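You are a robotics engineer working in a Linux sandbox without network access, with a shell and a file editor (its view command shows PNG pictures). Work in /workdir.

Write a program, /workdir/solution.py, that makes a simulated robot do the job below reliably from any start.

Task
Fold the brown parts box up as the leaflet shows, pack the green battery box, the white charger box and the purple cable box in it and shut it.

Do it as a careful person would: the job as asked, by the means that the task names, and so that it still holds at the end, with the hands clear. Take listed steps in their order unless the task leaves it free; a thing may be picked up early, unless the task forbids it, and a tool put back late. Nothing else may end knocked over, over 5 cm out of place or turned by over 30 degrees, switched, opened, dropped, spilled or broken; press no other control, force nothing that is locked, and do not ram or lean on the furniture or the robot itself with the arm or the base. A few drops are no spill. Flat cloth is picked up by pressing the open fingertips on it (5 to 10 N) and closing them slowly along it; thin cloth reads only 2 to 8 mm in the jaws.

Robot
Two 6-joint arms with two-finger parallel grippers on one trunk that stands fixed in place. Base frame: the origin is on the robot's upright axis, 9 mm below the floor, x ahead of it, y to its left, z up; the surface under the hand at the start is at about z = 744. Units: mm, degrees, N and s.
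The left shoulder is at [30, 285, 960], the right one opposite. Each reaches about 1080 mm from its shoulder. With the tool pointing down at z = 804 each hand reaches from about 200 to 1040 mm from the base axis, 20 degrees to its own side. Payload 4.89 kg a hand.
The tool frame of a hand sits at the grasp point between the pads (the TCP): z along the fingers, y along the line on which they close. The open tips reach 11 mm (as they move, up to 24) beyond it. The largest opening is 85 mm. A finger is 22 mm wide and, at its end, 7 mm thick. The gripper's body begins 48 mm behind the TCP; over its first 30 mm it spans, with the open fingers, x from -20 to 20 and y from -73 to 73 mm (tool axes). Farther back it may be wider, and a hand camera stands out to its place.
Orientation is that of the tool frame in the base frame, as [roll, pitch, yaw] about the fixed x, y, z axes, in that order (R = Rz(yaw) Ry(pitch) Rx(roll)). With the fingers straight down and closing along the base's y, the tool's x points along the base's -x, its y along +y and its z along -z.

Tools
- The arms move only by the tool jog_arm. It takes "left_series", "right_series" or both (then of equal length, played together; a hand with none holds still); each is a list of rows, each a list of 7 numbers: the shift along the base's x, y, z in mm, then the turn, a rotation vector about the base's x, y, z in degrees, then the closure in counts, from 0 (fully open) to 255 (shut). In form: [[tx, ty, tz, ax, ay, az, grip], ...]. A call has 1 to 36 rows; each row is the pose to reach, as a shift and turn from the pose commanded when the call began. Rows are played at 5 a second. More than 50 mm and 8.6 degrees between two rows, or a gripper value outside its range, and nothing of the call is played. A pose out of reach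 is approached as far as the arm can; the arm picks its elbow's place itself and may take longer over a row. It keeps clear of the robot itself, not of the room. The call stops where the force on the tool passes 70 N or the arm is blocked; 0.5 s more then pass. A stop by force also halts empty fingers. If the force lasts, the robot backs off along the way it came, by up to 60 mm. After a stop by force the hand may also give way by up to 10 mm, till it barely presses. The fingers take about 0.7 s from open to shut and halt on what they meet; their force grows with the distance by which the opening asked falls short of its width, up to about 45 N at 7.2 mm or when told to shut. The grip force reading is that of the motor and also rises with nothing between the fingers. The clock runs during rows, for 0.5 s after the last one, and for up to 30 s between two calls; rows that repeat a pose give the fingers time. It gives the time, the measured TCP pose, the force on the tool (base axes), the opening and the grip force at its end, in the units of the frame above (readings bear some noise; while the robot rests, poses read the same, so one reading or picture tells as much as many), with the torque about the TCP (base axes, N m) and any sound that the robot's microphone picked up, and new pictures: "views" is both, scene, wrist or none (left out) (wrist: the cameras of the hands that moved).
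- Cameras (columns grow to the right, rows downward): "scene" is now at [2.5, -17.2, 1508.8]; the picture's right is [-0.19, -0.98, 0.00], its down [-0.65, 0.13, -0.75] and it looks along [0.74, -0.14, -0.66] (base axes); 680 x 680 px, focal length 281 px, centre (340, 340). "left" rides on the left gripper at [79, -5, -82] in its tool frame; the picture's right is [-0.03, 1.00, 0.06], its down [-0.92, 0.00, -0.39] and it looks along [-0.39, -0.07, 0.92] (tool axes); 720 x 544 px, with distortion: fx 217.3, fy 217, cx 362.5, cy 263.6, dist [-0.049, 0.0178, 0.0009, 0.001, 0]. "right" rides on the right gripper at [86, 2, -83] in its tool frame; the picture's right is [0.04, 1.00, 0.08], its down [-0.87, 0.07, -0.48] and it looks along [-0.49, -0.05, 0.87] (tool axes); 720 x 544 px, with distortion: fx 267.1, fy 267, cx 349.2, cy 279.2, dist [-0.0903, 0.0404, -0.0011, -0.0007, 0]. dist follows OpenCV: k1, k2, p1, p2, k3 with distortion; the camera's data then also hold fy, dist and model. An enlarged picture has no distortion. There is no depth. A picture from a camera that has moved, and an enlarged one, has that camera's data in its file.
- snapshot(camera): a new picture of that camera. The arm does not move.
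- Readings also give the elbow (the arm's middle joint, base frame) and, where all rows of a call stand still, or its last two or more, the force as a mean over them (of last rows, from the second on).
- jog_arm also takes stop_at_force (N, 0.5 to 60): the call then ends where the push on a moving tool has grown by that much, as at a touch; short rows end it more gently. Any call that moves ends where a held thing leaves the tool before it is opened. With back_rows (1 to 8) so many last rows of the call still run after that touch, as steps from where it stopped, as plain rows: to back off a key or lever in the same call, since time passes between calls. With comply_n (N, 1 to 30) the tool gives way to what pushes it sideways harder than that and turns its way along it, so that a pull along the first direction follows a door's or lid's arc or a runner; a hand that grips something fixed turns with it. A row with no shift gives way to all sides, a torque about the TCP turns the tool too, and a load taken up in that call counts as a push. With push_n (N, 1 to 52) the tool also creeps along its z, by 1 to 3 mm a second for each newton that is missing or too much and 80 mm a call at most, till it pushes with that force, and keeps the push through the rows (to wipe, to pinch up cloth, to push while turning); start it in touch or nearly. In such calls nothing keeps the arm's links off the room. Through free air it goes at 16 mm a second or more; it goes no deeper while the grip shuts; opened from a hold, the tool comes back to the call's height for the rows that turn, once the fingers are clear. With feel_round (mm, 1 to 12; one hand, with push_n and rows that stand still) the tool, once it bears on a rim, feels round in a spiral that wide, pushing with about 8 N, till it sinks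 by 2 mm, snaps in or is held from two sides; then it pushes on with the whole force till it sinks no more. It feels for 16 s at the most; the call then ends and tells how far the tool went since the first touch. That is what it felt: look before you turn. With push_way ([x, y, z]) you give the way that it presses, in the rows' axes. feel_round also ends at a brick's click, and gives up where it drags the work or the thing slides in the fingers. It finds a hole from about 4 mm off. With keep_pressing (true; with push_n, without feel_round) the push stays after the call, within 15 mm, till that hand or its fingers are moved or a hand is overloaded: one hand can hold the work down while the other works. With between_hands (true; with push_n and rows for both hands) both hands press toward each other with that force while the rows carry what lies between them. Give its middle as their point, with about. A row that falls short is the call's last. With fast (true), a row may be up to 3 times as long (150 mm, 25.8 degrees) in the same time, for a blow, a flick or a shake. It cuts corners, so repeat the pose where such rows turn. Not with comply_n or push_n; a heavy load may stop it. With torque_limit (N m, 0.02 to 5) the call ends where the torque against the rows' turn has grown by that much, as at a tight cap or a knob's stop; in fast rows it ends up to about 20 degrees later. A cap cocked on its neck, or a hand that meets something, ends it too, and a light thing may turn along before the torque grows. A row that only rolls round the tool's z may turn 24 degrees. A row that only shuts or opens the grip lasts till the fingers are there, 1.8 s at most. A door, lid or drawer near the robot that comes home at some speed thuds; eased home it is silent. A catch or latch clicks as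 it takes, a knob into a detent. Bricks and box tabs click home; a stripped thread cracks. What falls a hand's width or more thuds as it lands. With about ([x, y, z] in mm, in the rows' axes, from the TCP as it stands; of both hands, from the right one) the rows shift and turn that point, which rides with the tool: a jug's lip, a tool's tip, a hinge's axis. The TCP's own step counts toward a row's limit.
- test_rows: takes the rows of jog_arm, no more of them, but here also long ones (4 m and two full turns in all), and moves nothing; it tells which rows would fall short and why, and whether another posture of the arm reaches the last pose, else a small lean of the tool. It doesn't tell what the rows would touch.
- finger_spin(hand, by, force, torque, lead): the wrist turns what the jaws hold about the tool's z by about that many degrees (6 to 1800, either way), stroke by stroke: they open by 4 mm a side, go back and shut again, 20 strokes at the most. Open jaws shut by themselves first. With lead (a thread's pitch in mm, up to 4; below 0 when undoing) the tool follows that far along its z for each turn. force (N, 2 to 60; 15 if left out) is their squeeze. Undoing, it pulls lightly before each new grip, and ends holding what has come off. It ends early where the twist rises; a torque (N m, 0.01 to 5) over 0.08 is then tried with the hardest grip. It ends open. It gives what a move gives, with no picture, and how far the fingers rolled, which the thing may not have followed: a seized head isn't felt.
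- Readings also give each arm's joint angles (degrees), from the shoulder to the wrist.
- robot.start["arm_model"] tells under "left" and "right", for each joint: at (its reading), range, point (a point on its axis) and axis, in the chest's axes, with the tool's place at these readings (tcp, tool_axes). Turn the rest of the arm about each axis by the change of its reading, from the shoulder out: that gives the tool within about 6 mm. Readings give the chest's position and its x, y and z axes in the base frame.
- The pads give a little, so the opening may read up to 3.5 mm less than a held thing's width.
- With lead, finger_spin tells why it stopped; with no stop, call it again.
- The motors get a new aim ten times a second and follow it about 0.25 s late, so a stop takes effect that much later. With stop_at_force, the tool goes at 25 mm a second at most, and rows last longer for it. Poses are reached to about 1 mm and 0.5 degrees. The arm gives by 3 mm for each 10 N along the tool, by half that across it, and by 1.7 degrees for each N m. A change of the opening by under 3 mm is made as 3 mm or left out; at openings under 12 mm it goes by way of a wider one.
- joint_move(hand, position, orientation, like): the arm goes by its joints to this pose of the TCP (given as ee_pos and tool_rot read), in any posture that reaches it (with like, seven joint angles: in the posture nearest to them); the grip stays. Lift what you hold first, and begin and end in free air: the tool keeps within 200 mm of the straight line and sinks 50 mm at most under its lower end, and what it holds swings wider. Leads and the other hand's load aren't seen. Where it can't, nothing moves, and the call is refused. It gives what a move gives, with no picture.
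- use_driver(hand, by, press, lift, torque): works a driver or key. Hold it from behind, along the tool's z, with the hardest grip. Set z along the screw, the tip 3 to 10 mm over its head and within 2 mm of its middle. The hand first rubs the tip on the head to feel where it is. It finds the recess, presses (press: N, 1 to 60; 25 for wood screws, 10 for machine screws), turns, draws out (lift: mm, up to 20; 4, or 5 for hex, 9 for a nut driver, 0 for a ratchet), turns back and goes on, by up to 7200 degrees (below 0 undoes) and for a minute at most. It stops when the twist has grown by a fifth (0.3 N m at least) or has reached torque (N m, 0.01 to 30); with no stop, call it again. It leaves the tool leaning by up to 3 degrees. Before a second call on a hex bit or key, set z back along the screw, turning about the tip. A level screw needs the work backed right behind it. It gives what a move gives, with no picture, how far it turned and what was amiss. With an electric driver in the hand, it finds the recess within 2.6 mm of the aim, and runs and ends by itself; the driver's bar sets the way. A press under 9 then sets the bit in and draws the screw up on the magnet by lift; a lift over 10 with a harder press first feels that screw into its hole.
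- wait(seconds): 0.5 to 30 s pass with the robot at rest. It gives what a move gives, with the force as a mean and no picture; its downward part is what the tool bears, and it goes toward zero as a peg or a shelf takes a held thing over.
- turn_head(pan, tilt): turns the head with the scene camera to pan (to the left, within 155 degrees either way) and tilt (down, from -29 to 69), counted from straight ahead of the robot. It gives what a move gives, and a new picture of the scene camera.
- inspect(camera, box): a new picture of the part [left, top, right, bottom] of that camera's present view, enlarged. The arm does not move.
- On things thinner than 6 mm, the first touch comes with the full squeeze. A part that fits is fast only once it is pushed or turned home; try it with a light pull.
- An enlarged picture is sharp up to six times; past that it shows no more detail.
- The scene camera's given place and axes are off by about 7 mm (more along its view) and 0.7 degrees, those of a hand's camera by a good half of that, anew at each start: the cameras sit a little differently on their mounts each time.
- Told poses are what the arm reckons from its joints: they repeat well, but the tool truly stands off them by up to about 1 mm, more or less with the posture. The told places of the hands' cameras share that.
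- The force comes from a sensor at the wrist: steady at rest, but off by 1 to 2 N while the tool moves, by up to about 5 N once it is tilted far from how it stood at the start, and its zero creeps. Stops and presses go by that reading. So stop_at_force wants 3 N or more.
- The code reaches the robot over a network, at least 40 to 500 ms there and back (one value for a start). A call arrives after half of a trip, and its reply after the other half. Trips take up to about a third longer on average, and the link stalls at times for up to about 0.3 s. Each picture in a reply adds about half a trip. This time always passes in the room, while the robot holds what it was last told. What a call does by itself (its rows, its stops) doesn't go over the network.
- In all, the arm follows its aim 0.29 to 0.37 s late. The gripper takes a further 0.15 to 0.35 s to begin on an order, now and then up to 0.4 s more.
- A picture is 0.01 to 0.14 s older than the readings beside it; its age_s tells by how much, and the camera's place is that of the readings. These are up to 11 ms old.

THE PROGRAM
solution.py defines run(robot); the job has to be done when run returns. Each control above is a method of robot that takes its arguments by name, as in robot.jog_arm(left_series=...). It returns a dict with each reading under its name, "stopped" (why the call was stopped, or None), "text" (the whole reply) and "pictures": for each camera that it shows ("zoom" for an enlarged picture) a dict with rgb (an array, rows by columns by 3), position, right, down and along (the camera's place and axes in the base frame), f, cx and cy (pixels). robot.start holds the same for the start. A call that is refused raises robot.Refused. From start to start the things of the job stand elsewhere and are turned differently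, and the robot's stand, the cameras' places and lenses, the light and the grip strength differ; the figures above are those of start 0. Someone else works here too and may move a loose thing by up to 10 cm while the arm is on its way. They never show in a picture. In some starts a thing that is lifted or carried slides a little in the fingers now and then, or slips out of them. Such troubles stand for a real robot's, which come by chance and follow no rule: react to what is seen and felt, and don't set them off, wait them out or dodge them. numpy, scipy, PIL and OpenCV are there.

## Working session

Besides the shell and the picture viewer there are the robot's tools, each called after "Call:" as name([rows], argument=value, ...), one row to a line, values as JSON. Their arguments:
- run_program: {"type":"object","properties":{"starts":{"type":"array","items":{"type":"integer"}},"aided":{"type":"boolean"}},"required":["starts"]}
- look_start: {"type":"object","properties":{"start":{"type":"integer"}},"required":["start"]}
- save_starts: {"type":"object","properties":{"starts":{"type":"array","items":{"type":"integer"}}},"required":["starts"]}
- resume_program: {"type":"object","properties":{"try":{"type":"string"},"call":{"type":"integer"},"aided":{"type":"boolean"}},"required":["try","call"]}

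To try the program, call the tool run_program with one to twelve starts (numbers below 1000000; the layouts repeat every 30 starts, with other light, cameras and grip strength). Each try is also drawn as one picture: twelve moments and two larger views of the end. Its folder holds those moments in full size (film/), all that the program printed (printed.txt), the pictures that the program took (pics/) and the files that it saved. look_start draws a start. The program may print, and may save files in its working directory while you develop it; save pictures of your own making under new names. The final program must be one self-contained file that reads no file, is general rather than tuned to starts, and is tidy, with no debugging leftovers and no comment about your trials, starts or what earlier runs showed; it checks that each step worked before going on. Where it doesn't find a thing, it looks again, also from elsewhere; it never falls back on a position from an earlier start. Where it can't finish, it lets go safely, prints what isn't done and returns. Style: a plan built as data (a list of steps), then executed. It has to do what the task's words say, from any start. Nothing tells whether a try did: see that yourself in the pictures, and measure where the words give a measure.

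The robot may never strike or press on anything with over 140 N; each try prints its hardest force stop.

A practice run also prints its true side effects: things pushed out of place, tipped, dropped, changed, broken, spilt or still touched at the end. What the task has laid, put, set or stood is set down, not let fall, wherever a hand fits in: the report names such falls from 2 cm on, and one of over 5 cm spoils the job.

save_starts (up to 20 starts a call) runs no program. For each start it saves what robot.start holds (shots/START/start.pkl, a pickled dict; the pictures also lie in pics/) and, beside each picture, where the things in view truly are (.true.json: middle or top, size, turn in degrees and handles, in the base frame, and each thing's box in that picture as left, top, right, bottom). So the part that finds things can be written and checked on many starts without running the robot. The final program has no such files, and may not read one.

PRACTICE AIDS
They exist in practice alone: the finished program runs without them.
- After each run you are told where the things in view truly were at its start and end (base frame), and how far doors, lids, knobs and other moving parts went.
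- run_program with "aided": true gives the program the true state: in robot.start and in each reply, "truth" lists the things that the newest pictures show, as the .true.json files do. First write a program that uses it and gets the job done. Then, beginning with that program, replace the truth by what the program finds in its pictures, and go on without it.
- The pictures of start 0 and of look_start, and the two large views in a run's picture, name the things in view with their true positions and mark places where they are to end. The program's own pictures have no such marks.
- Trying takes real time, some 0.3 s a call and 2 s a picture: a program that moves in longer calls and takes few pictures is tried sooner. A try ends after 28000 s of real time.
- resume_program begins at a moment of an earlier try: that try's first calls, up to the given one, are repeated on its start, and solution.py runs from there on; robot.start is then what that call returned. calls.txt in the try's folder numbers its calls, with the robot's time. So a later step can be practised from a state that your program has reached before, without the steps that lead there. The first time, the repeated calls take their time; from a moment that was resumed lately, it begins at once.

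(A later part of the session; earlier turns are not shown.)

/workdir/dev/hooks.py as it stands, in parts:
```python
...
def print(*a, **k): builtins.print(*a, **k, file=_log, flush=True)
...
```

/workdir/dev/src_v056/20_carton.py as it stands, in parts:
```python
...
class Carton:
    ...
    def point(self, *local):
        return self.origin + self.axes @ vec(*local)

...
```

```bash
cd /workdir && sed -n 345,362p runs/057_start206/calls.txt; python3 - <<'E'
from PIL import Image,ImageDraw
d='runs/057_start206/pics/'
fs=['342_zoom','354_zoom','359_zoom','370_zoom','374_zoom','398_zoom']
W=Image.new('RGB',(1350,900))
for i,f in enumerate(fs):
    im=Image.open(d+f+'.png').convert('RGB').resize((450,450)).point(lambda v:int(255*(v/255)**0.7)); ImageDraw.Draw(im).text((3,3),f,fill=(255,255,0)); W.paste(im,(i%3*450,i//3*450))
W.save('dev/v.png')
E
sed -n 1,345p dev/src/44_folding.py
```

```text
345 677.4 s jog_arm
346 679.5 s jog_arm
347 681.0 s jog_arm
348 683.0 s jog_arm
349 684.9 s jog_arm
350 687.2 s jog_arm
351 689.1 s jog_arm
352 691.8 s jog_arm
353 696.1 s jog_arm
354 696.6 s inspect
355 697.3 s snapshot
356 698.0 s snapshot
357 706.0 s jog_arm
358 707.9 s jog_arm
359 709.8 s jog_arm
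360 711.7 s jog_arm
361 712.1 s inspect
362 712.9 s snapshot


# ---------------------------------------------------------------- folding

FOLDING_DEPTH = 55.0
WORK_ZONE = ((200, -235), (200, 375), (-205, 375), (-205, -235))
ROLLED_WALL = ["front wall", "wall top", "inner wall"]
INNER_CORNERS = {FRONT: [(110, -150)], BACK: [(106, 293), (132, 144)]}
FACING, ASKEW = "facing", "askew"

# For each part of the folding: hand, fingertip place and lean of the poses that take the arms farthest out.
OUTERMOST = {
    "sides": [(FRONT, (-182, -40, 5), (0, -24)), (FRONT, (140, -117, 40), (0, -15)), (BACK, (180, 45, -24), (36, 15)),
              (BACK, (0, 20, 5), (10, 35, LIDWARD))],
    "front wall": [(FRONT, (116, -174, -33), (38, -14)), (FRONT, (125, -170, 103), (45, -30)),
                   (FRONT, (100, -270, 200), (0, -15)), (BACK, (-80, 160, 66), (15, -12))],
    "tray": [(FRONT, (0, -150, 45), (0, -52)), (BACK, (-107, 30, 32), (0, 25, LIDWARD)),
             (BACK, (-119, 125, 40), (8, 20))],
    "lid": [(FRONT, (0, 195, 5), (10, -30)), (FRONT, (-70, -120, 200), (0, -10)), (BACK, (126, 115, 7), (64, 10)),
            (BACK, (159, 225, -25), (38, 25)), (BACK, (66, 330, 0), (33, 12)), (BACK, (116, 112, 101), (74, 40)),
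            (BACK, (-66, 258, 110), (34, 52, LIDWARD))],
    "far reaches": [(BACK, (-180, 247, 170), (0, 50)), (BACK, (-185, 245, 70), (0, 50)),
                    (BACK, (-87, 276, 118), (0, 52, LIDWARD))],
}

# Edges of the shut fingers, from the fingertips, in the tool's axes.
FINGER_POINTS = np.array([(sx * x, sy * y, -back) for x, y, first in ((11, 7, 0), (7.5, 12, 7))
                          for back in np.arange(first, 45, 0.5) for sx in (-1, 1) for sy in (-1, 1)])

Hold = namedtuple("Hold", "role x y lean force")


def stages_between(first, last, step):
    spin = wrap(last.bearing - first.bearing)
    return [first.changed(shift=(last.origin - first.origin) * share, spin=spin * share)
            for share in np.linspace(0, 1, int(first.apart(last) / step) + 2)]


def pressing(carton, x, y, lean):
    """Pose with the shut fingertips on a point of the card that lies on the bench."""
    axes = carton.leaning(*lean)
    return tip_pose(carton.point(x, y, CARD + tip_extent(axes, Z)), axes)


def pushing(carton, name, x, y, axes, bite):
    """Pose in which the shut fingers bear on a panel's outside at its edge point (x, y)."""
    placed = carton.placing(name)[0]
    out, normal, up = placed @ PANELS[name].outward, placed[:, 2], -axes[:, 2]
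    if up @ normal > 0:
        along, above = unit([up @ out, up @ normal])
        out, normal = along * out + above * normal, along * normal - above * out
    return tip_pose(carton.on(name, x, y) - bite * out - normal * (CARD / 2 + tip_extent(axes, normal)), axes)


def bearing_on(carton, name, x, y, axes):
    """Pose with the fingertips behind a panel's point (x, y) and the fingers touching the panel."""
    placed = carton.placing(name)[0]
    points = FINGER_POINTS @ axes.T @ placed
    under = within(points + (x, y, 0), PANELS[name].outline) > 0
    return tip_pose(carton.on(name, x, y) - placed[:, 2] * (CARD / 2 + points[under, 2].max()), axes)


def keyed(keys, value):
    """The other columns of a table where its first one has this value."""
    table = np.array(keys, float)
    return [np.interp(value, table[:, 0], column) for column in table[:, 1:].T]


def fold_path(carton, name, keys):
    """Poses, by angle, that bend a panel's crease; a key is (angle, x, y, lean near, lean lidward)."""
    path, touched = {}, "inner wall" if name == "wall top" else name
    for angle in spaced(0, keys[-1][0], 5):
        x, y, *lean = keyed(keys, angle)
        bent = carton.changed({"floor": 0, "back wall": 0, "lid": 0, name: angle})
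        path[angle] = bearing_on(bent, touched, x, y, carton.leaning(*lean))
    return path


class Folder(Packer):
    """Folds the carton at the bench's edge, where the fingers get under what hangs over it."""

    def best_spot(self, parts, depth=FOLDING_DEPTH, spin=0):
        """A place along the edge that leaves the arms room and needs little clearing and dragging, or None."""
        room, c = self.room, self.carton

        def leeways(spot):
            return vec(room.free(spot.marks()[0]).min(), *(
                self.margin(self.hand(role), [tip_pose(spot.point(*tip), spot.leaning(*lean))])
                for part in parts for role, tip, lean in OUTERMOST[part]))

        def cost(spot):
            cramped = 25 * np.exp(-leeways(spot) / 12).sum()
            return cramped + c.apart(spot) / 30 + 5 * len(self.lying_in(self.work_area(spot)))

        bearing = atan2(room.inward[1], room.inward[0]) - (90 + spin) * c.handed
        best = min((Carton(room.point(depth, along), bearing, c.handed)
                    for along in np.arange(room.ends[0] + 200, room.ends[1] - 200, 15)), key=cost)
        return best if leeways(best).min() > -15 else None

    def choose_stand(self):
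        """If the robot faces the bench, one place serves for all of the folding."""
        self.spot = self.best_spot(OUTERMOST)
        self.stand = FACING if self.spot else ASKEW

    def choose_spot(self, part, **place):
        spot = self.best_spot([part], **place)
        if not spot:
            raise Trouble("there is no place at the bench's edge that both hands can work at")
        self.spot = spot

    def work_area(self, spot):
        """The cells that the blank sweeps on its way to a spot, and those that the hands need there."""
        swept = covered(stage.outline(name) for stage in stages_between(self.carton, spot, 40) for name in PANELS)
        return (distance_from(swept) < 12) | covered([np.array([spot.point(x, y, 0) for x, y in WORK_ZONE])])

    def make_room(self):
        """Sets the boxes aside that lie where the blank and the hands have to go."""
        self.search(*USUAL_SIZES)
        for _ in range(8):
            area = self.work_area(self.spot)
            names = self.lying_in(area)
            if not names:
                return
            self.set_aside(max(names, key=lambda name: len(self.grasps(name, self.items[name]))), area)
            self.park(FRONT, BACK)
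            self.look()
        raise Trouble("the boxes still lie in the way")

    def room_along(self, role, path):
        ends = [shifted(path[end], Z * up) for end in (0, -1) for up in (0, HOVER)]
        return min(10, self.margin(self.hand(role), ends))

    def riding(self, role, ys, stages):
        """Poses in which a fingertip rides on the blank, with the bench under it and room for the arm."""
        def leeway(path):
            return min(self.room_along(role, path), *(self.room.inside(tip_of(path[end])) - 8 for end in (0, -1)))

        outward = -1 if role == FRONT else 1
        return max(([pressing(stage, x, y, (near, aside * outward)) for stage in stages]
                    for aside in (15, 0, -12) for y in ys for x in (30, 0, -40, -80) for near in (15, 35)), key=leeway)

    def hooking(self, role, stages):
        """Poses in which a fingertip pushes the flat blank along from an inner corner of its outline."""
        def path(x, y, lean):
            side = np.sign((stages[-1].point(0, y, 0) - stages[0].point(0, y, 0)) @ self.room.inward)
            return [pressing(stage, side * (x + 7 * (stage is stages[0])), y, lean) for stage in stages]

        return max((path(*corner, (near, aside)) for corner in INNER_CORNERS[role] for aside in (0, 12, -12)
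                    for near in (15, 25)), key=lambda poses: self.room_along(role, poses))

    def stroke(self, role, ys, stages):
        """A fingertip's path: on the blank, or against its edges if the fingers have slipped on it."""
        if self.slippery and self.carton.height() < 20:
            path = self.hooking(role, stages)
            if self.room_along(role, path) > 0:
                return path
        return self.riding(role, ys, stages)

    def drag(self, places):
        """Slides the blank to its spot stroke by stroke, with a fingertip of each hand."""
        for allowed in (8, 8, 8, 8, 8, 10, 12, 15, 18, 22, 26, 30):
            before = self.carton
            if before.apart(self.spot) < allowed:
                return
            stages = stages_between(before, self.spot, 8)[:21]
            paths = {self.hand(role): self.stroke(role, ys, stages) for role, ys in places.items()}
            for hand, path in paths.items():
                self.travel(hand, shifted(path[0], Z * HOVER))
            self.look()
            if before.apart(self.carton) > 15:
                self.make_room()
                continue
            sunk = {hand: self.lower(hand, path[0]) for hand, path in paths.items()}
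            self.rig.play({hand: [shifted(pose, sunk[hand]) for pose in [*path, path[-1]]]
                           + [shifted(path[-1], Z * up) for up in (8, HOVER)] for hand, path in paths.items()})
            self.carton = stages[-1].changed(shift=0.06 * (before.origin - stages[-1].origin))
            self.look()
            if not self.slippery and self.carton.apart(stages[-1]) > 8 + 0.4 * before.apart(stages[-1]):
                # Fingers that slip cannot undo its later creep from the edge, so it goes a little farther out.
                self.slippery, self.spot = True, self.spot.changed(shift=-5 * self.room.inward)
        raise Trouble("the blank does not come to the bench's edge")

    def lower(self, hand, pose):
        """Sets the fingertips on the card or the bench; in front of the bench they dip below the card."""
        if self.room.inside(tip_of(pose)) > 0 or not self.slippery:
            return self.press(hand, pose, 14)
        self.rig.move(hand, [shifted(pose, -Z * 12)], 15)
        return -Z * 12

    def press(self, hand, pose, force):
        self.travel(hand, shifted(pose, Z * 12))
        return self.bear_down(hand, pose, force)

    def bear_down(self, hand, pose, force):
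        """Presses on the card from just above it; gives how far the aim then lies from the pose."""
        zero = self.rig.force(hand)[2]
        self.rig.move(hand, [shifted(pose, -Z * force / 3)], 6)
        for _ in range(5):
            lack = force - (self.rig.force(hand)[2] - zero)
            if abs(lack) < 0.25 * force:
                return self.rig.aim[hand].at - pose.at
            self.rig.move(hand, [shifted(self.rig.aim[hand], -Z * np.clip(lack / 2.5, -6, 6))], 6)
        raise Trouble("the hand does not come to bear on the card")

    def gently(self, hand, poses, step, limit=25):
        if self.rig.move(hand, poses, step, stop_at_force=limit):
            raise Trouble("the card jams")

    def close_in(self, role, x, y, lean):
        """Brings a hand over a point of the carton and looks again, in case it was moved meanwhile."""
        c = self.carton
        self.travel(self.hand(role), tip_pose(c.point(x, y, c.height() + 45), c.leaning(*lean)))
        self.look()

    def hold(self, hold):
        """Has one hand keep the card down, or none; a hand that is free waits aside."""
        if hold != self.held:
            if self.held:
                self.rise(self.hand(self.held.role), 40)
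            self.held = None
            self.park(*(role for role in (FRONT, BACK) if not hold or role != hold.role))
        if hold != self.held:
            self.close_in(*hold[:4])
            self.press(self.hand(hold.role), pressing(self.carton, *hold[1:4]), hold.force)
            self.held = hold

    def break_far_side(self, to):
        """Levers the blank up against the held far side, which then stands off the bench by a finger's edge."""
        c, hand = self.carton, self.hand(BACK)
        under = pushing(c, "near side", 153.3, 45, c.leaning(36, 15), 14)
        entry = [shifted(under, c.way(25, 0, -6)), shifted(under, -Z * 6)]
        arc = [shifted(under, c.way(cos(angle) - 1, 0, sin(angle)) * 254.2) for angle in spaced(0, to, 3)]
        self.travel(hand, entry[0])
        self.rig.move(hand, [*entry, *arc, arc[-1], arc[-1], *arc[::-1], *entry[::-1]], 15)
        self.hold(None)
        c.angles["far side"] = 15

    def sweep(self, role, name, x, y, lean, first, to):
        """Pushes a side over by its edge."""
        c, hand = self.carton, self.hand(role)
        axes, out = c.leaning(*lean), c.way(np.sign(x), 0, 0)
        path = {}
        for angle in spaced(first, to, 6):
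            pose = pushing(c.changed({name: angle}), name, x, y, axes, 11)
            too_low = self.room.top + 2 + tip_extent(axes, Z) - tip_of(pose)[2]
            path[angle] = shifted(pose, Z * max(0, too_low) * (x < 0))
        self.travel(hand, shifted(path[first], out * 18))
        self.bend(hand, name, path, out * 6)

    def bend(self, hand, name, path, away):
        """Follows a path of poses by angle, lets the card spring back, and draws the hand away."""
        poses, kept = list(path.values()), set_after(max(path))
        self.gently(hand, poses + poses[-1:] * 2, 10)
        back = [pose for angle, pose in path.items() if angle > kept - 10][::-2]
        self.rig.move(hand, [*back, shifted(back[-1], away)], 16)
        self.carton.angles[name] = kept

    def fold_ear(self, role, name, lean, to):
        c, hand = self.carton, self.hand(role)
        axes, (x, y) = c.leaning(*lean), np.sign(PANELS[name].crease[:2]) * (119, 117)
        path = {}
        for angle in spaced(-20, to, 8):
            bent = c.changed({name: angle})
            normal = bent.placing(name)[0][:, 2]
            stand = CARD / 2 + tip_extent(axes, normal) + 33 * max(0, -axes[:, 2] @ normal)
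            path[angle] = tip_pose(bent.on(name, x, y) - normal * stand, axes)
        self.travel(hand, path[-20])
        self.bend(hand, name, path, Z)

    def slide_back(self, x, y):
        """If the carton has wandered, the holding hand slides it till this point of it lies as planned."""
        for allowed in (5, 5, 7, 10, 20):
            off = self.spot.point(x, y, 0) - self.carton.point(x, y, 0)
            if -allowed < off @ self.room.inward < 15 and norm(off) < 30:
                return
            hand = self.hand(self.held.role)
            self.rig.move(hand, [shifted(self.rig.aim[hand], off)] * 2, 5)
            self.carton = self.carton.changed(shift=off)
            self.look()
        raise Trouble("the carton does not slide back to the bench's edge")

    def lift(self, role, name, keys, away):
        """Folds a panel up by its end that hangs over the bench's edge."""
        self.slide_back(*keys[0][1:3])
        c, hand = self.carton, self.hand(role)
        path = fold_path(c, name, keys)
        self.travel(hand, shifted(path[0], c.way(26, 0, -5)))
        self.rig.move(hand, [shifted(path[0], -Z * 5)], 12)
        self.bend(hand, name, path, c.way(*away))

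    def lift_back_wall(self, keys):
        """The hand lies nearly level under the lid, and comes upright before it leaves."""
        self.lift(BACK, "back wall", keys, (24, 0, 0))
        self.rig.move(self.hand(BACK), [tip_pose(self.carton.point(170, 110, 30), self.carton.leaning(25, 20))], 15)
        self.carton.angles["back wall"] = 31

    def pinch_side(self, name):
        """The back hand's jaws hold a side upright."""
        c, hand, x = self.carton, self.hand(BACK), PANELS[name].crease[0]
        pose = tip_pose(c.point(x, 30, 32), c.leaning(0, 25, LIDWARD))
        self.travel(hand, shifted(pose, c.way(np.sign(x) * 6, 0, 0))._replace(opening=46))
        self.rig.move(hand, [pose] * 6)

    def unpinch(self, hand, opening=46):
        self.grip(hand, opening)
        self.rise(hand, HOVER)

    def roll_front_wall(self):
        """One pad keeps the front wall up while the other rolls the inner wall down over the ears."""
        def jaws(angle, lean, depth, opening=39):
            wall = c.changed({"front wall": angle})
            touch = wall.on("front wall", 0, depth - 131.7) - wall.placing("front wall")[0][:, 2] * CARD / 2
            return tip_pose(touch + c.way(0, cos(lean), sin(lean)) * opening / 2, c.leaning(0, -lean), opening)

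        self.close_in(BACK, -101, 30, (0, 25, LIDWARD))
        c, hand, self.rig.clicks = self.carton, self.hand(FRONT), 0
        self.pinch_side("far side")
        self.travel(hand, shifted(jaws(45, 52, 6), c.way(0, -45, 0)))
        self.gently(hand, [jaws(angle, 52, 6) for angle in spaced(45, 84, 4)] + [
            jaws(*key) for key in ((84, 45, 6), (85, 38, 7), (86, 30, 8), (87, 22, 8), (88, 15, 8))], 6)
        self.unpinch(self.hand(BACK))
        self.pinch_side("near side")
        self.gently(hand, [jaws(*key) for key in ((89, 5, 10), (90, 0, 16), (90, 0, 26))], 4)
        for opening, depth in ((30, 33), (21, 38), (13, 40)):
            self.rig.move(hand, [jaws(90, 0, depth, opening)], 3)
        self.rig.move(hand, [jaws(90, 0, 40, 6.5)._replace(opening=0)] * 4, 3)
        self.grip(hand, 0)
        self.unpinch(hand, 26)
        self.unpinch(self.hand(BACK))
        c.angles.update({name: 90 for name in PANELS if "front" in name or "side" in name})
        c.angles.update({"wall top": 80, "inner wall": 96})

    def seat_tabs(self):
        """Presses the top of the front wall down till both tabs have clicked into the floor."""
        c, hand = self.carton, self.hand(FRONT)
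        for x in (0, 45, -45):
            over = tip_pose(c.point(x, -76.5, 64), c.leaning(0, 0))
            self.travel(hand, shifted(over, -Z * 52)._replace(opening=36))
            self.grip(hand, 0)
            self.unpinch(hand, 36)
            self.grip(hand, 0)
            self.rig.move(hand, [over, shifted(over, -Z * 19)], 3, stop_at_force=22)
            self.rise(hand, HOVER)
            if self.rig.clicks >= 2:
                c.locked = [name for name in PANELS if name.endswith(("side", "front ear"))] + ROLLED_WALL
```

View /workdir/dev/v.png

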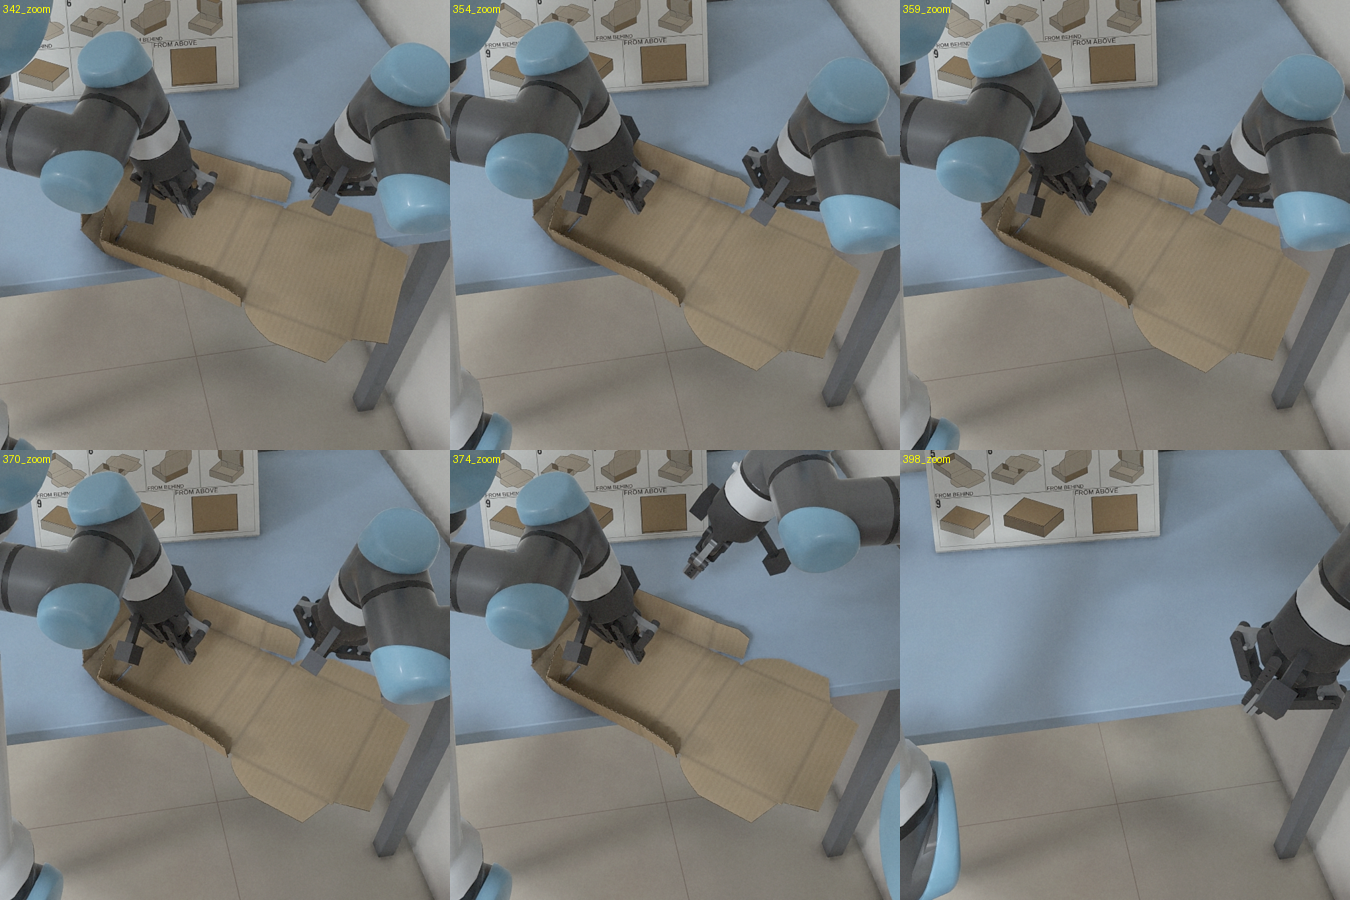

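```bash
cd /workdir && cp solution.py dev/final_v056.py && cat > solution.py <<'E'
import numpy as np
def run(robot):
    def show(tag):
        r = robot.inspect(camera="scene", box=[220, 220, 460, 460])
        t = [x for x in r.get("truth", []) if "brown" in str(x)[:80]]
        print(tag, r.get("time"), r.get("right_ft_force"), r.get("right_grip_width"), r.get("heard"), str(t)[:260])
    show("pinched")
    robot.jog_arm(right_series=[[0,0,0,0,0,0,117]])
    show("opened")
    robot.jog_arm(right_series=[[0,0,z,0,0,0,117] for z in (15,30)])
    show("half")
    robot.jog_arm(right_series=[[0,0,z,0,0,0,117] for z in (20,40)])
    show("up")
    robot.wait(seconds=3)
    show("later")
E
sed -n 1,175p dev/src/40_worker.py; python3 -c "
import json;print(json.load(open('runs/057_start206/pics/374_zoom.json')))"
```

```text
# ---------------------------------------------------------------- looking and moving about

USUAL_BENCH_HEIGHT = 740.0
FRONT, BACK = "front", "back"
LIDWARD, FRONTWARD = (0, 1, 0), (0, -1, 0)


class Worker:
    """Knows the scene and gets about in it. The front hand works at the front wall, the back hand at the lid."""

    def __init__(self, robot):
        self.rig = Rig(robot)
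        self.eyes = Eyes(robot, self.rig)
        self.carton = self.room = self.stand = self.spot = self.held = self.taken_at = None
        self.items, self.laid_in, self.slippery = {}, set(), False

    def hand(self, role):
        return HANDS[(role == FRONT) != (self.carton.handed > 0)]

    def margin(self, hand, poses):
        """The least room that an arm has in these poses: to its limits, the walls and the tall things."""
        arm = self.rig.arms[hand]
        return min(min(arm.slack(pose), self.room.clearance(arm.balls(pose))) for pose in poses)

    def travel(self, hand, goal):
        """Takes a hand to the goal over the carton, and over the tall things if they are in the way."""
        routes = [self.rig.route(hand, goal, self.room.top + height)
                  for height in (max(self.carton.height() + 30, 55), LEVELS[-1] + 20)]
        self.rig.move(hand, max(routes, key=lambda route: min(5, round(self.margin(hand, route) / 5) * 5)))
        self.rig.settle(hand)

    def rise(self, hand, by):
        aim = self.rig.aim[hand]
        self.rig.move(hand, [self.rig.arms[hand].drawn_in(shifted(aim, Z * up)) for up in (12, 24, by)], 30)
        self.rig.settle(hand)

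    def grip(self, hand, opening):
        self.rig.move(hand, [self.rig.aim[hand]._replace(opening=opening)] * 2)

    def park(self, *roles):
        """Takes hands aside, from where their cameras look at the carton."""
        for role in roles:
            hand, side = self.hand(role), -1 if role == FRONT else 1
            pose = max((tip_pose(self.spot.point(100, side * y, 200), self.spot.leaning(0, side * lean))
                        for y, lean in ((270, 15), (250, 5), (210, -5), (170, -15))),
                       key=lambda option: min(self.margin(hand, [option]), 5))
            if norm(pose.at - self.rig.aim[hand].at) > 20:
                self.travel(hand, pose)

    def overlook(self, middle, facing):
        """Views from both hands high over a point, with the cameras on the robot's side (180) or the far one (0)."""
        ahead = atan2(middle[1], middle[0])
        routes = {}
        for hand, side in zip(HANDS, (90, -90)):
            arm, tip = self.rig.arms[hand], middle + Z * 300 - 25 * heading(ahead + facing)
            poses = [arm.drawn_in(tip_pose(tip + out * heading(ahead + side), tool_axes(-Z, heading(ahead + turned))))
                     for out in (190, 130, 70) for turned in facing + vec(0, 20, -20, 40, -40)]
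            pose = max(poses, key=lambda p: min(self.margin(hand, [p]) if self.room else arm.slack(p), 0))
            routes[hand] = self.rig.route(hand, pose, middle[2] + 290)
        self.rig.play(routes)
        return [self.eyes.whole(hand) for hand in HANDS]

    def survey(self):
        """Finds the blank, learns from it how the cameras sit, feels the bench's height and maps the room."""
        eyes = self.eyes
        for pan in (0, -35, 35, None):
            blank, score = spot_blank(eyes.first.values(), USUAL_BENCH_HEIGHT)
            if score > 0.42:
                break
            if pan is None:
                raise Trouble("the flat blank is not in sight")
            eyes.turn_head(pan)
        middle = blank.point(0, 70, 0)
        views = [*self.overlook(middle, 180), *self.overlook(middle, 0), eyes.zoom(middle, 340)]
        blank = spot_blank(views, USUAL_BENCH_HEIGHT)[0]
        self.map_room(views, blank, False)
        if min(agreement([view], self.carton) for view in views) < 0.5:
            raise Trouble("the views of the blank disagree")
        self.map_room(views, self.carton.changed(shift=Z * self.feel_bench()), True)
        if len(self.room.walls) > 1:
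            self.room.rule_out_walls(eyes.glance_up(atan2(middle[1], middle[0])))
        before = self.carton
        self.look()
        if before.apart(self.carton) > 15:
            raise Trouble("the blank has been moved")

    def map_room(self, views, blank, felt):
        self.carton, self.eyes.mounts = calibrate(views, blank, felt)
        older = list(self.eyes.first.values())
        for view in older:
            view.mounted(self.eyes.mounts[view.camera])
        self.room = Room(views + older, self.eyes.first["scene"], self.carton)
        self.carton.handed = 1 if heading(self.carton.bearing) @ self.room.leftward < 0 else -1
        self.items = {}
        for name in USUAL_SIZES:
            if not self.see_item(name, views):
                self.see_item(name, views + older)

    def feel_bench(self):
        """Touches the blank, and tells how much higher it lies than the pictures made it."""
        options = [(hand, tip_pose(self.carton.point(x, y, 18), tool_axes(-Z, -self.room.inward)))
                   for x, y in ((0, 0), (0, 100), (-50, -50), (50, -50), (0, 200)) for hand in HANDS]
        hand, pose = max(options, key=lambda option: min(
            40, self.margin(option[0], option[1:]), self.room.inside(option[1].at),
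            *(item_gap(item, option[1].at) - 50 for item in self.items.values())))
        other = HANDS[hand == "left"]
        aside = self.rig.aim[other]._replace(axes=pose.axes)
        away = self.room.leftward * (1 if other == "left" else -1)
        aside = self.rig.arms[other].drawn_in(shifted(aside, away * max(0, 280 - (aside.at - pose.at) @ away)))
        self.rig.play({h: self.rig.route(h, p, self.room.top + 290) for h, p in ((hand, pose), (other, aside))})
        if not self.rig.move(hand, [shifted(pose, -Z * 34)], 2, stop_at_force=4):
            raise Trouble("the hand did not meet the blank")
        higher = tip_of(self.rig.pose(hand))[2] - CARD - 0.5 - self.room.top
        self.rise(hand, 70)
        if abs(higher) > 12:
            raise Trouble("the hand met something else than the blank")
        return higher

    def see_item(self, name, views, near=None):
        others = [item for other, item in self.items.items() if other != name and name.startswith("white")]
        item = find_item(name, views, self.room, others, near)
        if item:
            self.items[name] = item
            self.room.mark_low(covered([item_corners(item)[:4]]))
        return item

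    def look(self, *loose):
        """Brings the carton's place and angles up to date, and gives the views; loose panels may stand anyhow."""
        views = [self.eyes.zoom(self.carton.point(0, 70, 30), 330), *map(self.eyes.whole, HANDS)]
        carton = track([self.room.balanced(view) for view in views], self.carton, loose)
        if agreement(views, carton) < 0.5:
            raise Trouble("the carton does not look as it should")
        self.carton = carton
        return views
{'position': [-9.5, 43.4, 1504.7], 'right': [0.4944, -0.8692, 0.0], 'down': [-0.6045, -0.3438, -0.7186], 'along': [0.6246, 0.3553, -0.6954], 'f': 1009.8, 'cx': 264.2, 'cy': 271.3, 'age_s': 0.019}
```

Call:
resume_program(try="057_start206", call=349, aided=true)

```text
start 206: the program ran to its end; ended at 698 s after 9 calls; force stops 0; side effects: none; picture: runs/058_start206/film.png
truly, at the start (base frame, mm): brown parts box middle [580.0, 494.0, 742.0], turned -123.0 degrees; green battery box middle [984.0, 190.0, 749.0], turned -98.0 degrees; brown parts box inside top [581.0, 493.0, 743.0], turned -123.0 degrees; white charger box middle [711.0, 199.0, 754.0], turned -164.0 degrees; purple cable box middle [505.0, 732.0, 750.0], turned 120.0 degrees; brown parts box wall top middle [467.0, 567.0, 742.0], turned to -0.0 degrees (shut 90.0, open 0.0); brown parts box inner wall middle [444.0, 582.0, 742.0], turned to -0.0 degrees (shut 90.0, open 0.0); brown parts box front wall middle [491.0, 551.0, 742.0], turned to -0.0 degrees (shut 90.0, open 0.0); brown parts box right front ear middle [422.0, 445.0, 742.0], turned to -0.0 degrees (shut 90.0, open 0.0); brown parts box right side middle [511.0, 387.0, 742.0], turned to 0.0 degrees (shut 90.0, open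 0.0); brown parts box left front ear middle [559.0, 658.0, 742.0], turned to -0.0 degrees (shut 90.0, open 0.0); brown parts box left side middle [649.0, 600.0, 742.0], turned to 0.0 degrees (shut 90.0, open 0.0); brown parts box right back ear middle [599.0, 330.0, 742.0], turned to 0.0 degrees (shut 90.0, open 0.0); brown parts box right lid wing middle [693.0, 280.0, 742.0], turned to 0.0 degrees (shut 90.0, open 0.0); brown parts box back wall middle [669.0, 436.0, 742.0], turned to -0.0 degrees (shut 90.0, open 0.0)
truly, at the end (base frame, mm): brown parts box middle [184.0, 255.0, 94.0], turned 99.0 degrees; green battery box middle [405.0, 802.0, 749.0], turned -51.0 degrees; brown parts box inside top [185.0, 255.0, 93.0], turned 99.0 degrees; white charger box middle [372.0, 625.0, 754.0], turned -141.0 degrees; purple cable box middle [505.0, 732.0, 750.0], turned 120.0 degrees; leaflet middle [919.0, 620.0, 874.0], turned -53.0 degrees
truly, parts that move: brown parts box wall top turns from 90 (shut) to 0 (open) degrees: -0 at the start, -0 to 111.2 on the way, 58.6 at the end; brown parts box inner wall turns from 90 (shut) to 0 (open) degrees: -0 at the start, -0 to 10.1 on the way, 0.8 at the end; brown parts box front wall turns from 90 (shut) to 0 (open) degrees: -0 at the start, -0 to 93.1 on the way, 46.6 at the end; brown parts box right front ear turns from 90 (shut) to 0 (open) degrees: -0 at the start, -18.4 to 138.5 on the way, 72.7 at the end; brown parts box right side turns from 90 (shut) to 0 (open) degrees: 0 at the start, 0 to 146.4 on the way, 71.6 at the end; brown parts box left front ear turns from 90 (shut) to 0 (open) degrees: -0 at the start, -27.5 to 136.6 on the way, 71.6 at the end; brown parts box left side turns from 90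 (shut) to 0 (open) degrees: 0 at the start, 0 to 150.2 on the way, 63.6 at the end; brown parts box right back ear turns from 90 (shut) to 0 (open) degrees: 0 at the start, -18.3 to 0 on the way, -5.5 at the end
pinched None None None None [{'name': 'brown parts box', 'centre': [181.0, 256.0, 94.0], 'size': [202.0, 159.0, 2.0], 'yaw': 100.0, 'tilt': 162, 'foot_top_z': [69.0, 119.0]}, {'name': 'brown parts box inside', 'top': [182.0, 256.0, 92.0], 'size': [176.0, 126.0], 'yaw': 100.0}]
opened None None None None [{'name': 'brown parts box', 'centre': [182.0, 256.0, 94.0], 'size': [202.0, 159.0, 2.0], 'yaw': 100.0, 'tilt': 162, 'foot_top_z': [69.0, 119.0]}, {'name': 'brown parts box inside', 'top': [183.0, 256.0, 93.0], 'size': [176.0, 126.0], 'yaw': 100.0}]
half None None None None [{'name': 'brown parts box', 'centre': [182.0, 256.0, 94.0], 'size': [202.0, 159.0, 2.0], 'yaw': 100.0, 'tilt': 162, 'foot_top_z': [69.0, 119.0]}, {'name': 'brown parts box inside', 'top': [183.0, 256.0, 93.0], 'size': [176.0, 126.0], 'yaw': 100.0}]
up None None None None [{'name': 'brown parts box', 'centre': [183.0, 255.0, 94.0], 'size': [202.0, 159.0, 2.0], 'yaw': 99.0, 'tilt': 163, 'foot_top_z': [69.0, 119.0]}, {'name': 'brown parts box inside', 'top': [184.0, 255.0, 93.0], 'size': [176.0, 126.0], 'yaw': 99.0}]
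later None None None None [{'name': 'brown parts box', 'centre': [184.0, 255.0, 94.0], 'size': [202.0, 159.0, 2.0], 'yaw': 99.0, 'tilt': 163, 'foot_top_z': [70.0, 119.0]}, {'name': 'brown parts box inside', 'top': [185.0, 255.0, 93.0], 'size': [176.0, 126.0], 'yaw': 99.0}]
```

```bash
cd /workdir && cat > solution.py <<'E'
def run(robot):
    s = robot.start
    print({k: s.get(k) for k in ("right_ee_pos", "right_ft_force", "right_grip_width", "left_ee_pos", "left_ft_force", "heard", "stopped")})
    r = robot.inspect(camera="scene", box=[240, 240, 440, 440])
    print([x for x in r.get("truth", []) if x["name"] in ("brown parts box", "brown parts box left side")])
    robot.snapshot(camera="right")
    robot.snapshot(camera="left")
E
```

```text
(no output)
```

Call:
resume_program(try="057_start206", call=335, aided=true)

```text
start 206: the program ran to its end; ended at 653 s after 3 calls; force stops 0; side effects: none; picture: runs/059_start206/film.png
truly, at the start (base frame, mm): brown parts box middle [580.0, 494.0, 742.0], turned -123.0 degrees; green battery box middle [984.0, 190.0, 749.0], turned -98.0 degrees; brown parts box inside top [581.0, 493.0, 743.0], turned -123.0 degrees; white charger box middle [711.0, 199.0, 754.0], turned -164.0 degrees; purple cable box middle [505.0, 732.0, 750.0], turned 120.0 degrees; brown parts box wall top middle [467.0, 567.0, 742.0], turned to -0.0 degrees (shut 90.0, open 0.0); brown parts box inner wall middle [444.0, 582.0, 742.0], turned to -0.0 degrees (shut 90.0, open 0.0); brown parts box front wall middle [491.0, 551.0, 742.0], turned to -0.0 degrees (shut 90.0, open 0.0); brown parts box right front ear middle [422.0, 445.0, 742.0], turned to -0.0 degrees (shut 90.0, open 0.0); brown parts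 box right side middle [511.0, 387.0, 742.0], turned to 0.0 degrees (shut 90.0, open 0.0); brown parts box left front ear middle [559.0, 658.0, 742.0], turned to -0.0 degrees (shut 90.0, open 0.0); brown parts box left side middle [649.0, 600.0, 742.0], turned to 0.0 degrees (shut 90.0, open 0.0); brown parts box right back ear middle [599.0, 330.0, 742.0], turned to 0.0 degrees (shut 90.0, open 0.0); brown parts box right lid wing middle [693.0, 280.0, 742.0], turned to 0.0 degrees (shut 90.0, open 0.0); brown parts box back wall middle [669.0, 436.0, 742.0], turned to -0.0 degrees (shut 90.0, open 0.0)
truly, at the end (base frame, mm): brown parts box middle [612.0, 353.0, 742.0], turned 177.0 degrees; brown parts box inside top [612.0, 351.0, 743.0], turned 177.0 degrees; white charger box middle [372.0, 625.0, 754.0], turned -141.0 degrees; brown parts box left side middle [725.0, 347.0, 765.0], turned to 62.4 degrees (shut 90.0, open 0.0); brown parts box left back ear middle [722.0, 242.0, 764.0], turned to -6.1 degrees (shut 90.0, open 0.0); brown parts box right side middle [503.0, 358.0, 767.0], turned to 71.6 degrees (shut 90.0, open 0.0); brown parts box back wall middle [606.0, 247.0, 742.0], turned to 0.1 degrees (shut 90.0, open 0.0); brown parts box right front ear middle [534.0, 443.0, 776.0], turned to 72.8 degrees (shut 90.0, open 0.0); brown parts box right back ear middle [495.0, 254.0, 766.0], turned to -5.5 degrees (shut 90.0, open 0.0); brown parts box left front ear middle [705.0, 434.0, 778.0], turned to 71.6 degrees (shut 90.0, open 0.0); brown parts box front wall middle [617.0, 451.0, 760.0], turned to 42.8 degrees (shut 90.0, open 0.0); brown parts box inner wall middle [618.0, 469.0, 808.0], turned to 0.5 degrees (shut 90.0, open 0.0); brown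 parts box wall top middle [618.0, 470.0, 780.0], turned to 48.3 degrees (shut 90.0, open 0.0); brown parts box left lid wing middle [719.0, 135.0, 743.0], turned to 1.3 degrees (shut 90.0, open 0.0); brown parts box lid middle [601.0, 145.0, 742.0], turned to -0.1 degrees (shut 90.0, open 0.0); brown parts box right lid wing middle [483.0, 148.0, 742.0], turned to 0.1 degrees (shut 90.0, open 0.0)
truly, parts that move: brown parts box wall top turns from 90 (shut) to 0 (open) degrees: -0 at the start, -0 to 111.2 on the way, 48.3 at the end; brown parts box inner wall turns from 90 (shut) to 0 (open) degrees: -0 at the start, -0 to 10.1 on the way, 0.5 at the end; brown parts box front wall turns from 90 (shut) to 0 (open) degrees: -0 at the start, -0 to 93.1 on the way, 42.8 at the end; brown parts box right front ear turns from 90 (shut) to 0 (open) degrees: -0 at the start, -18.4 to 138.5 on the way, 72.8 at the end; brown parts box right side turns from 90 (shut) to 0 (open) degrees: 0 at the start, 0 to 146.4 on the way, 71.6 at the end; brown parts box left front ear turns from 90 (shut) to 0 (open) degrees: -0 at the start, -27.5 to 136.6 on the way, 71.6 at the end; brown parts box left side turns from 90 (shut) to 0 (open) degrees: 0 at the start, 0 to 150.2 on the way, 62.4 at the end; brown parts box right back ear turns from 90 (shut) to 0 (open) degrees: 0 at the start, -18.3 to 0 on the way, -5.5 at the end
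{'right_ee_pos': [696.0, 308.0, 795.3], 'right_ft_force': [1.1, 3.8, -1.8], 'right_grip_width': 0.0, 'left_ee_pos': [560.7, 335.8, 830.9], 'left_ft_force': [-2.1, -1.2, -0.1], 'heard': None, 'stopped': None}
[{'name': 'brown parts box', 'centre': [612.0, 353.0, 742.0], 'size': [202.0, 159.0, 2.0], 'yaw': 177.0, 'tilt': 0, 'foot_top_z': [741.0, 743.0]}, {'name': 'brown parts box left side', 'centre': [725.0, 347.0, 765.0], 'moves': 'turns', 'axis': [-0.05, -1.0, 0.0], 'pivot': [713.0, 347.0, 742.0], 'now': 62.4, 'shut_open': [90.0, 0.0]}]
```

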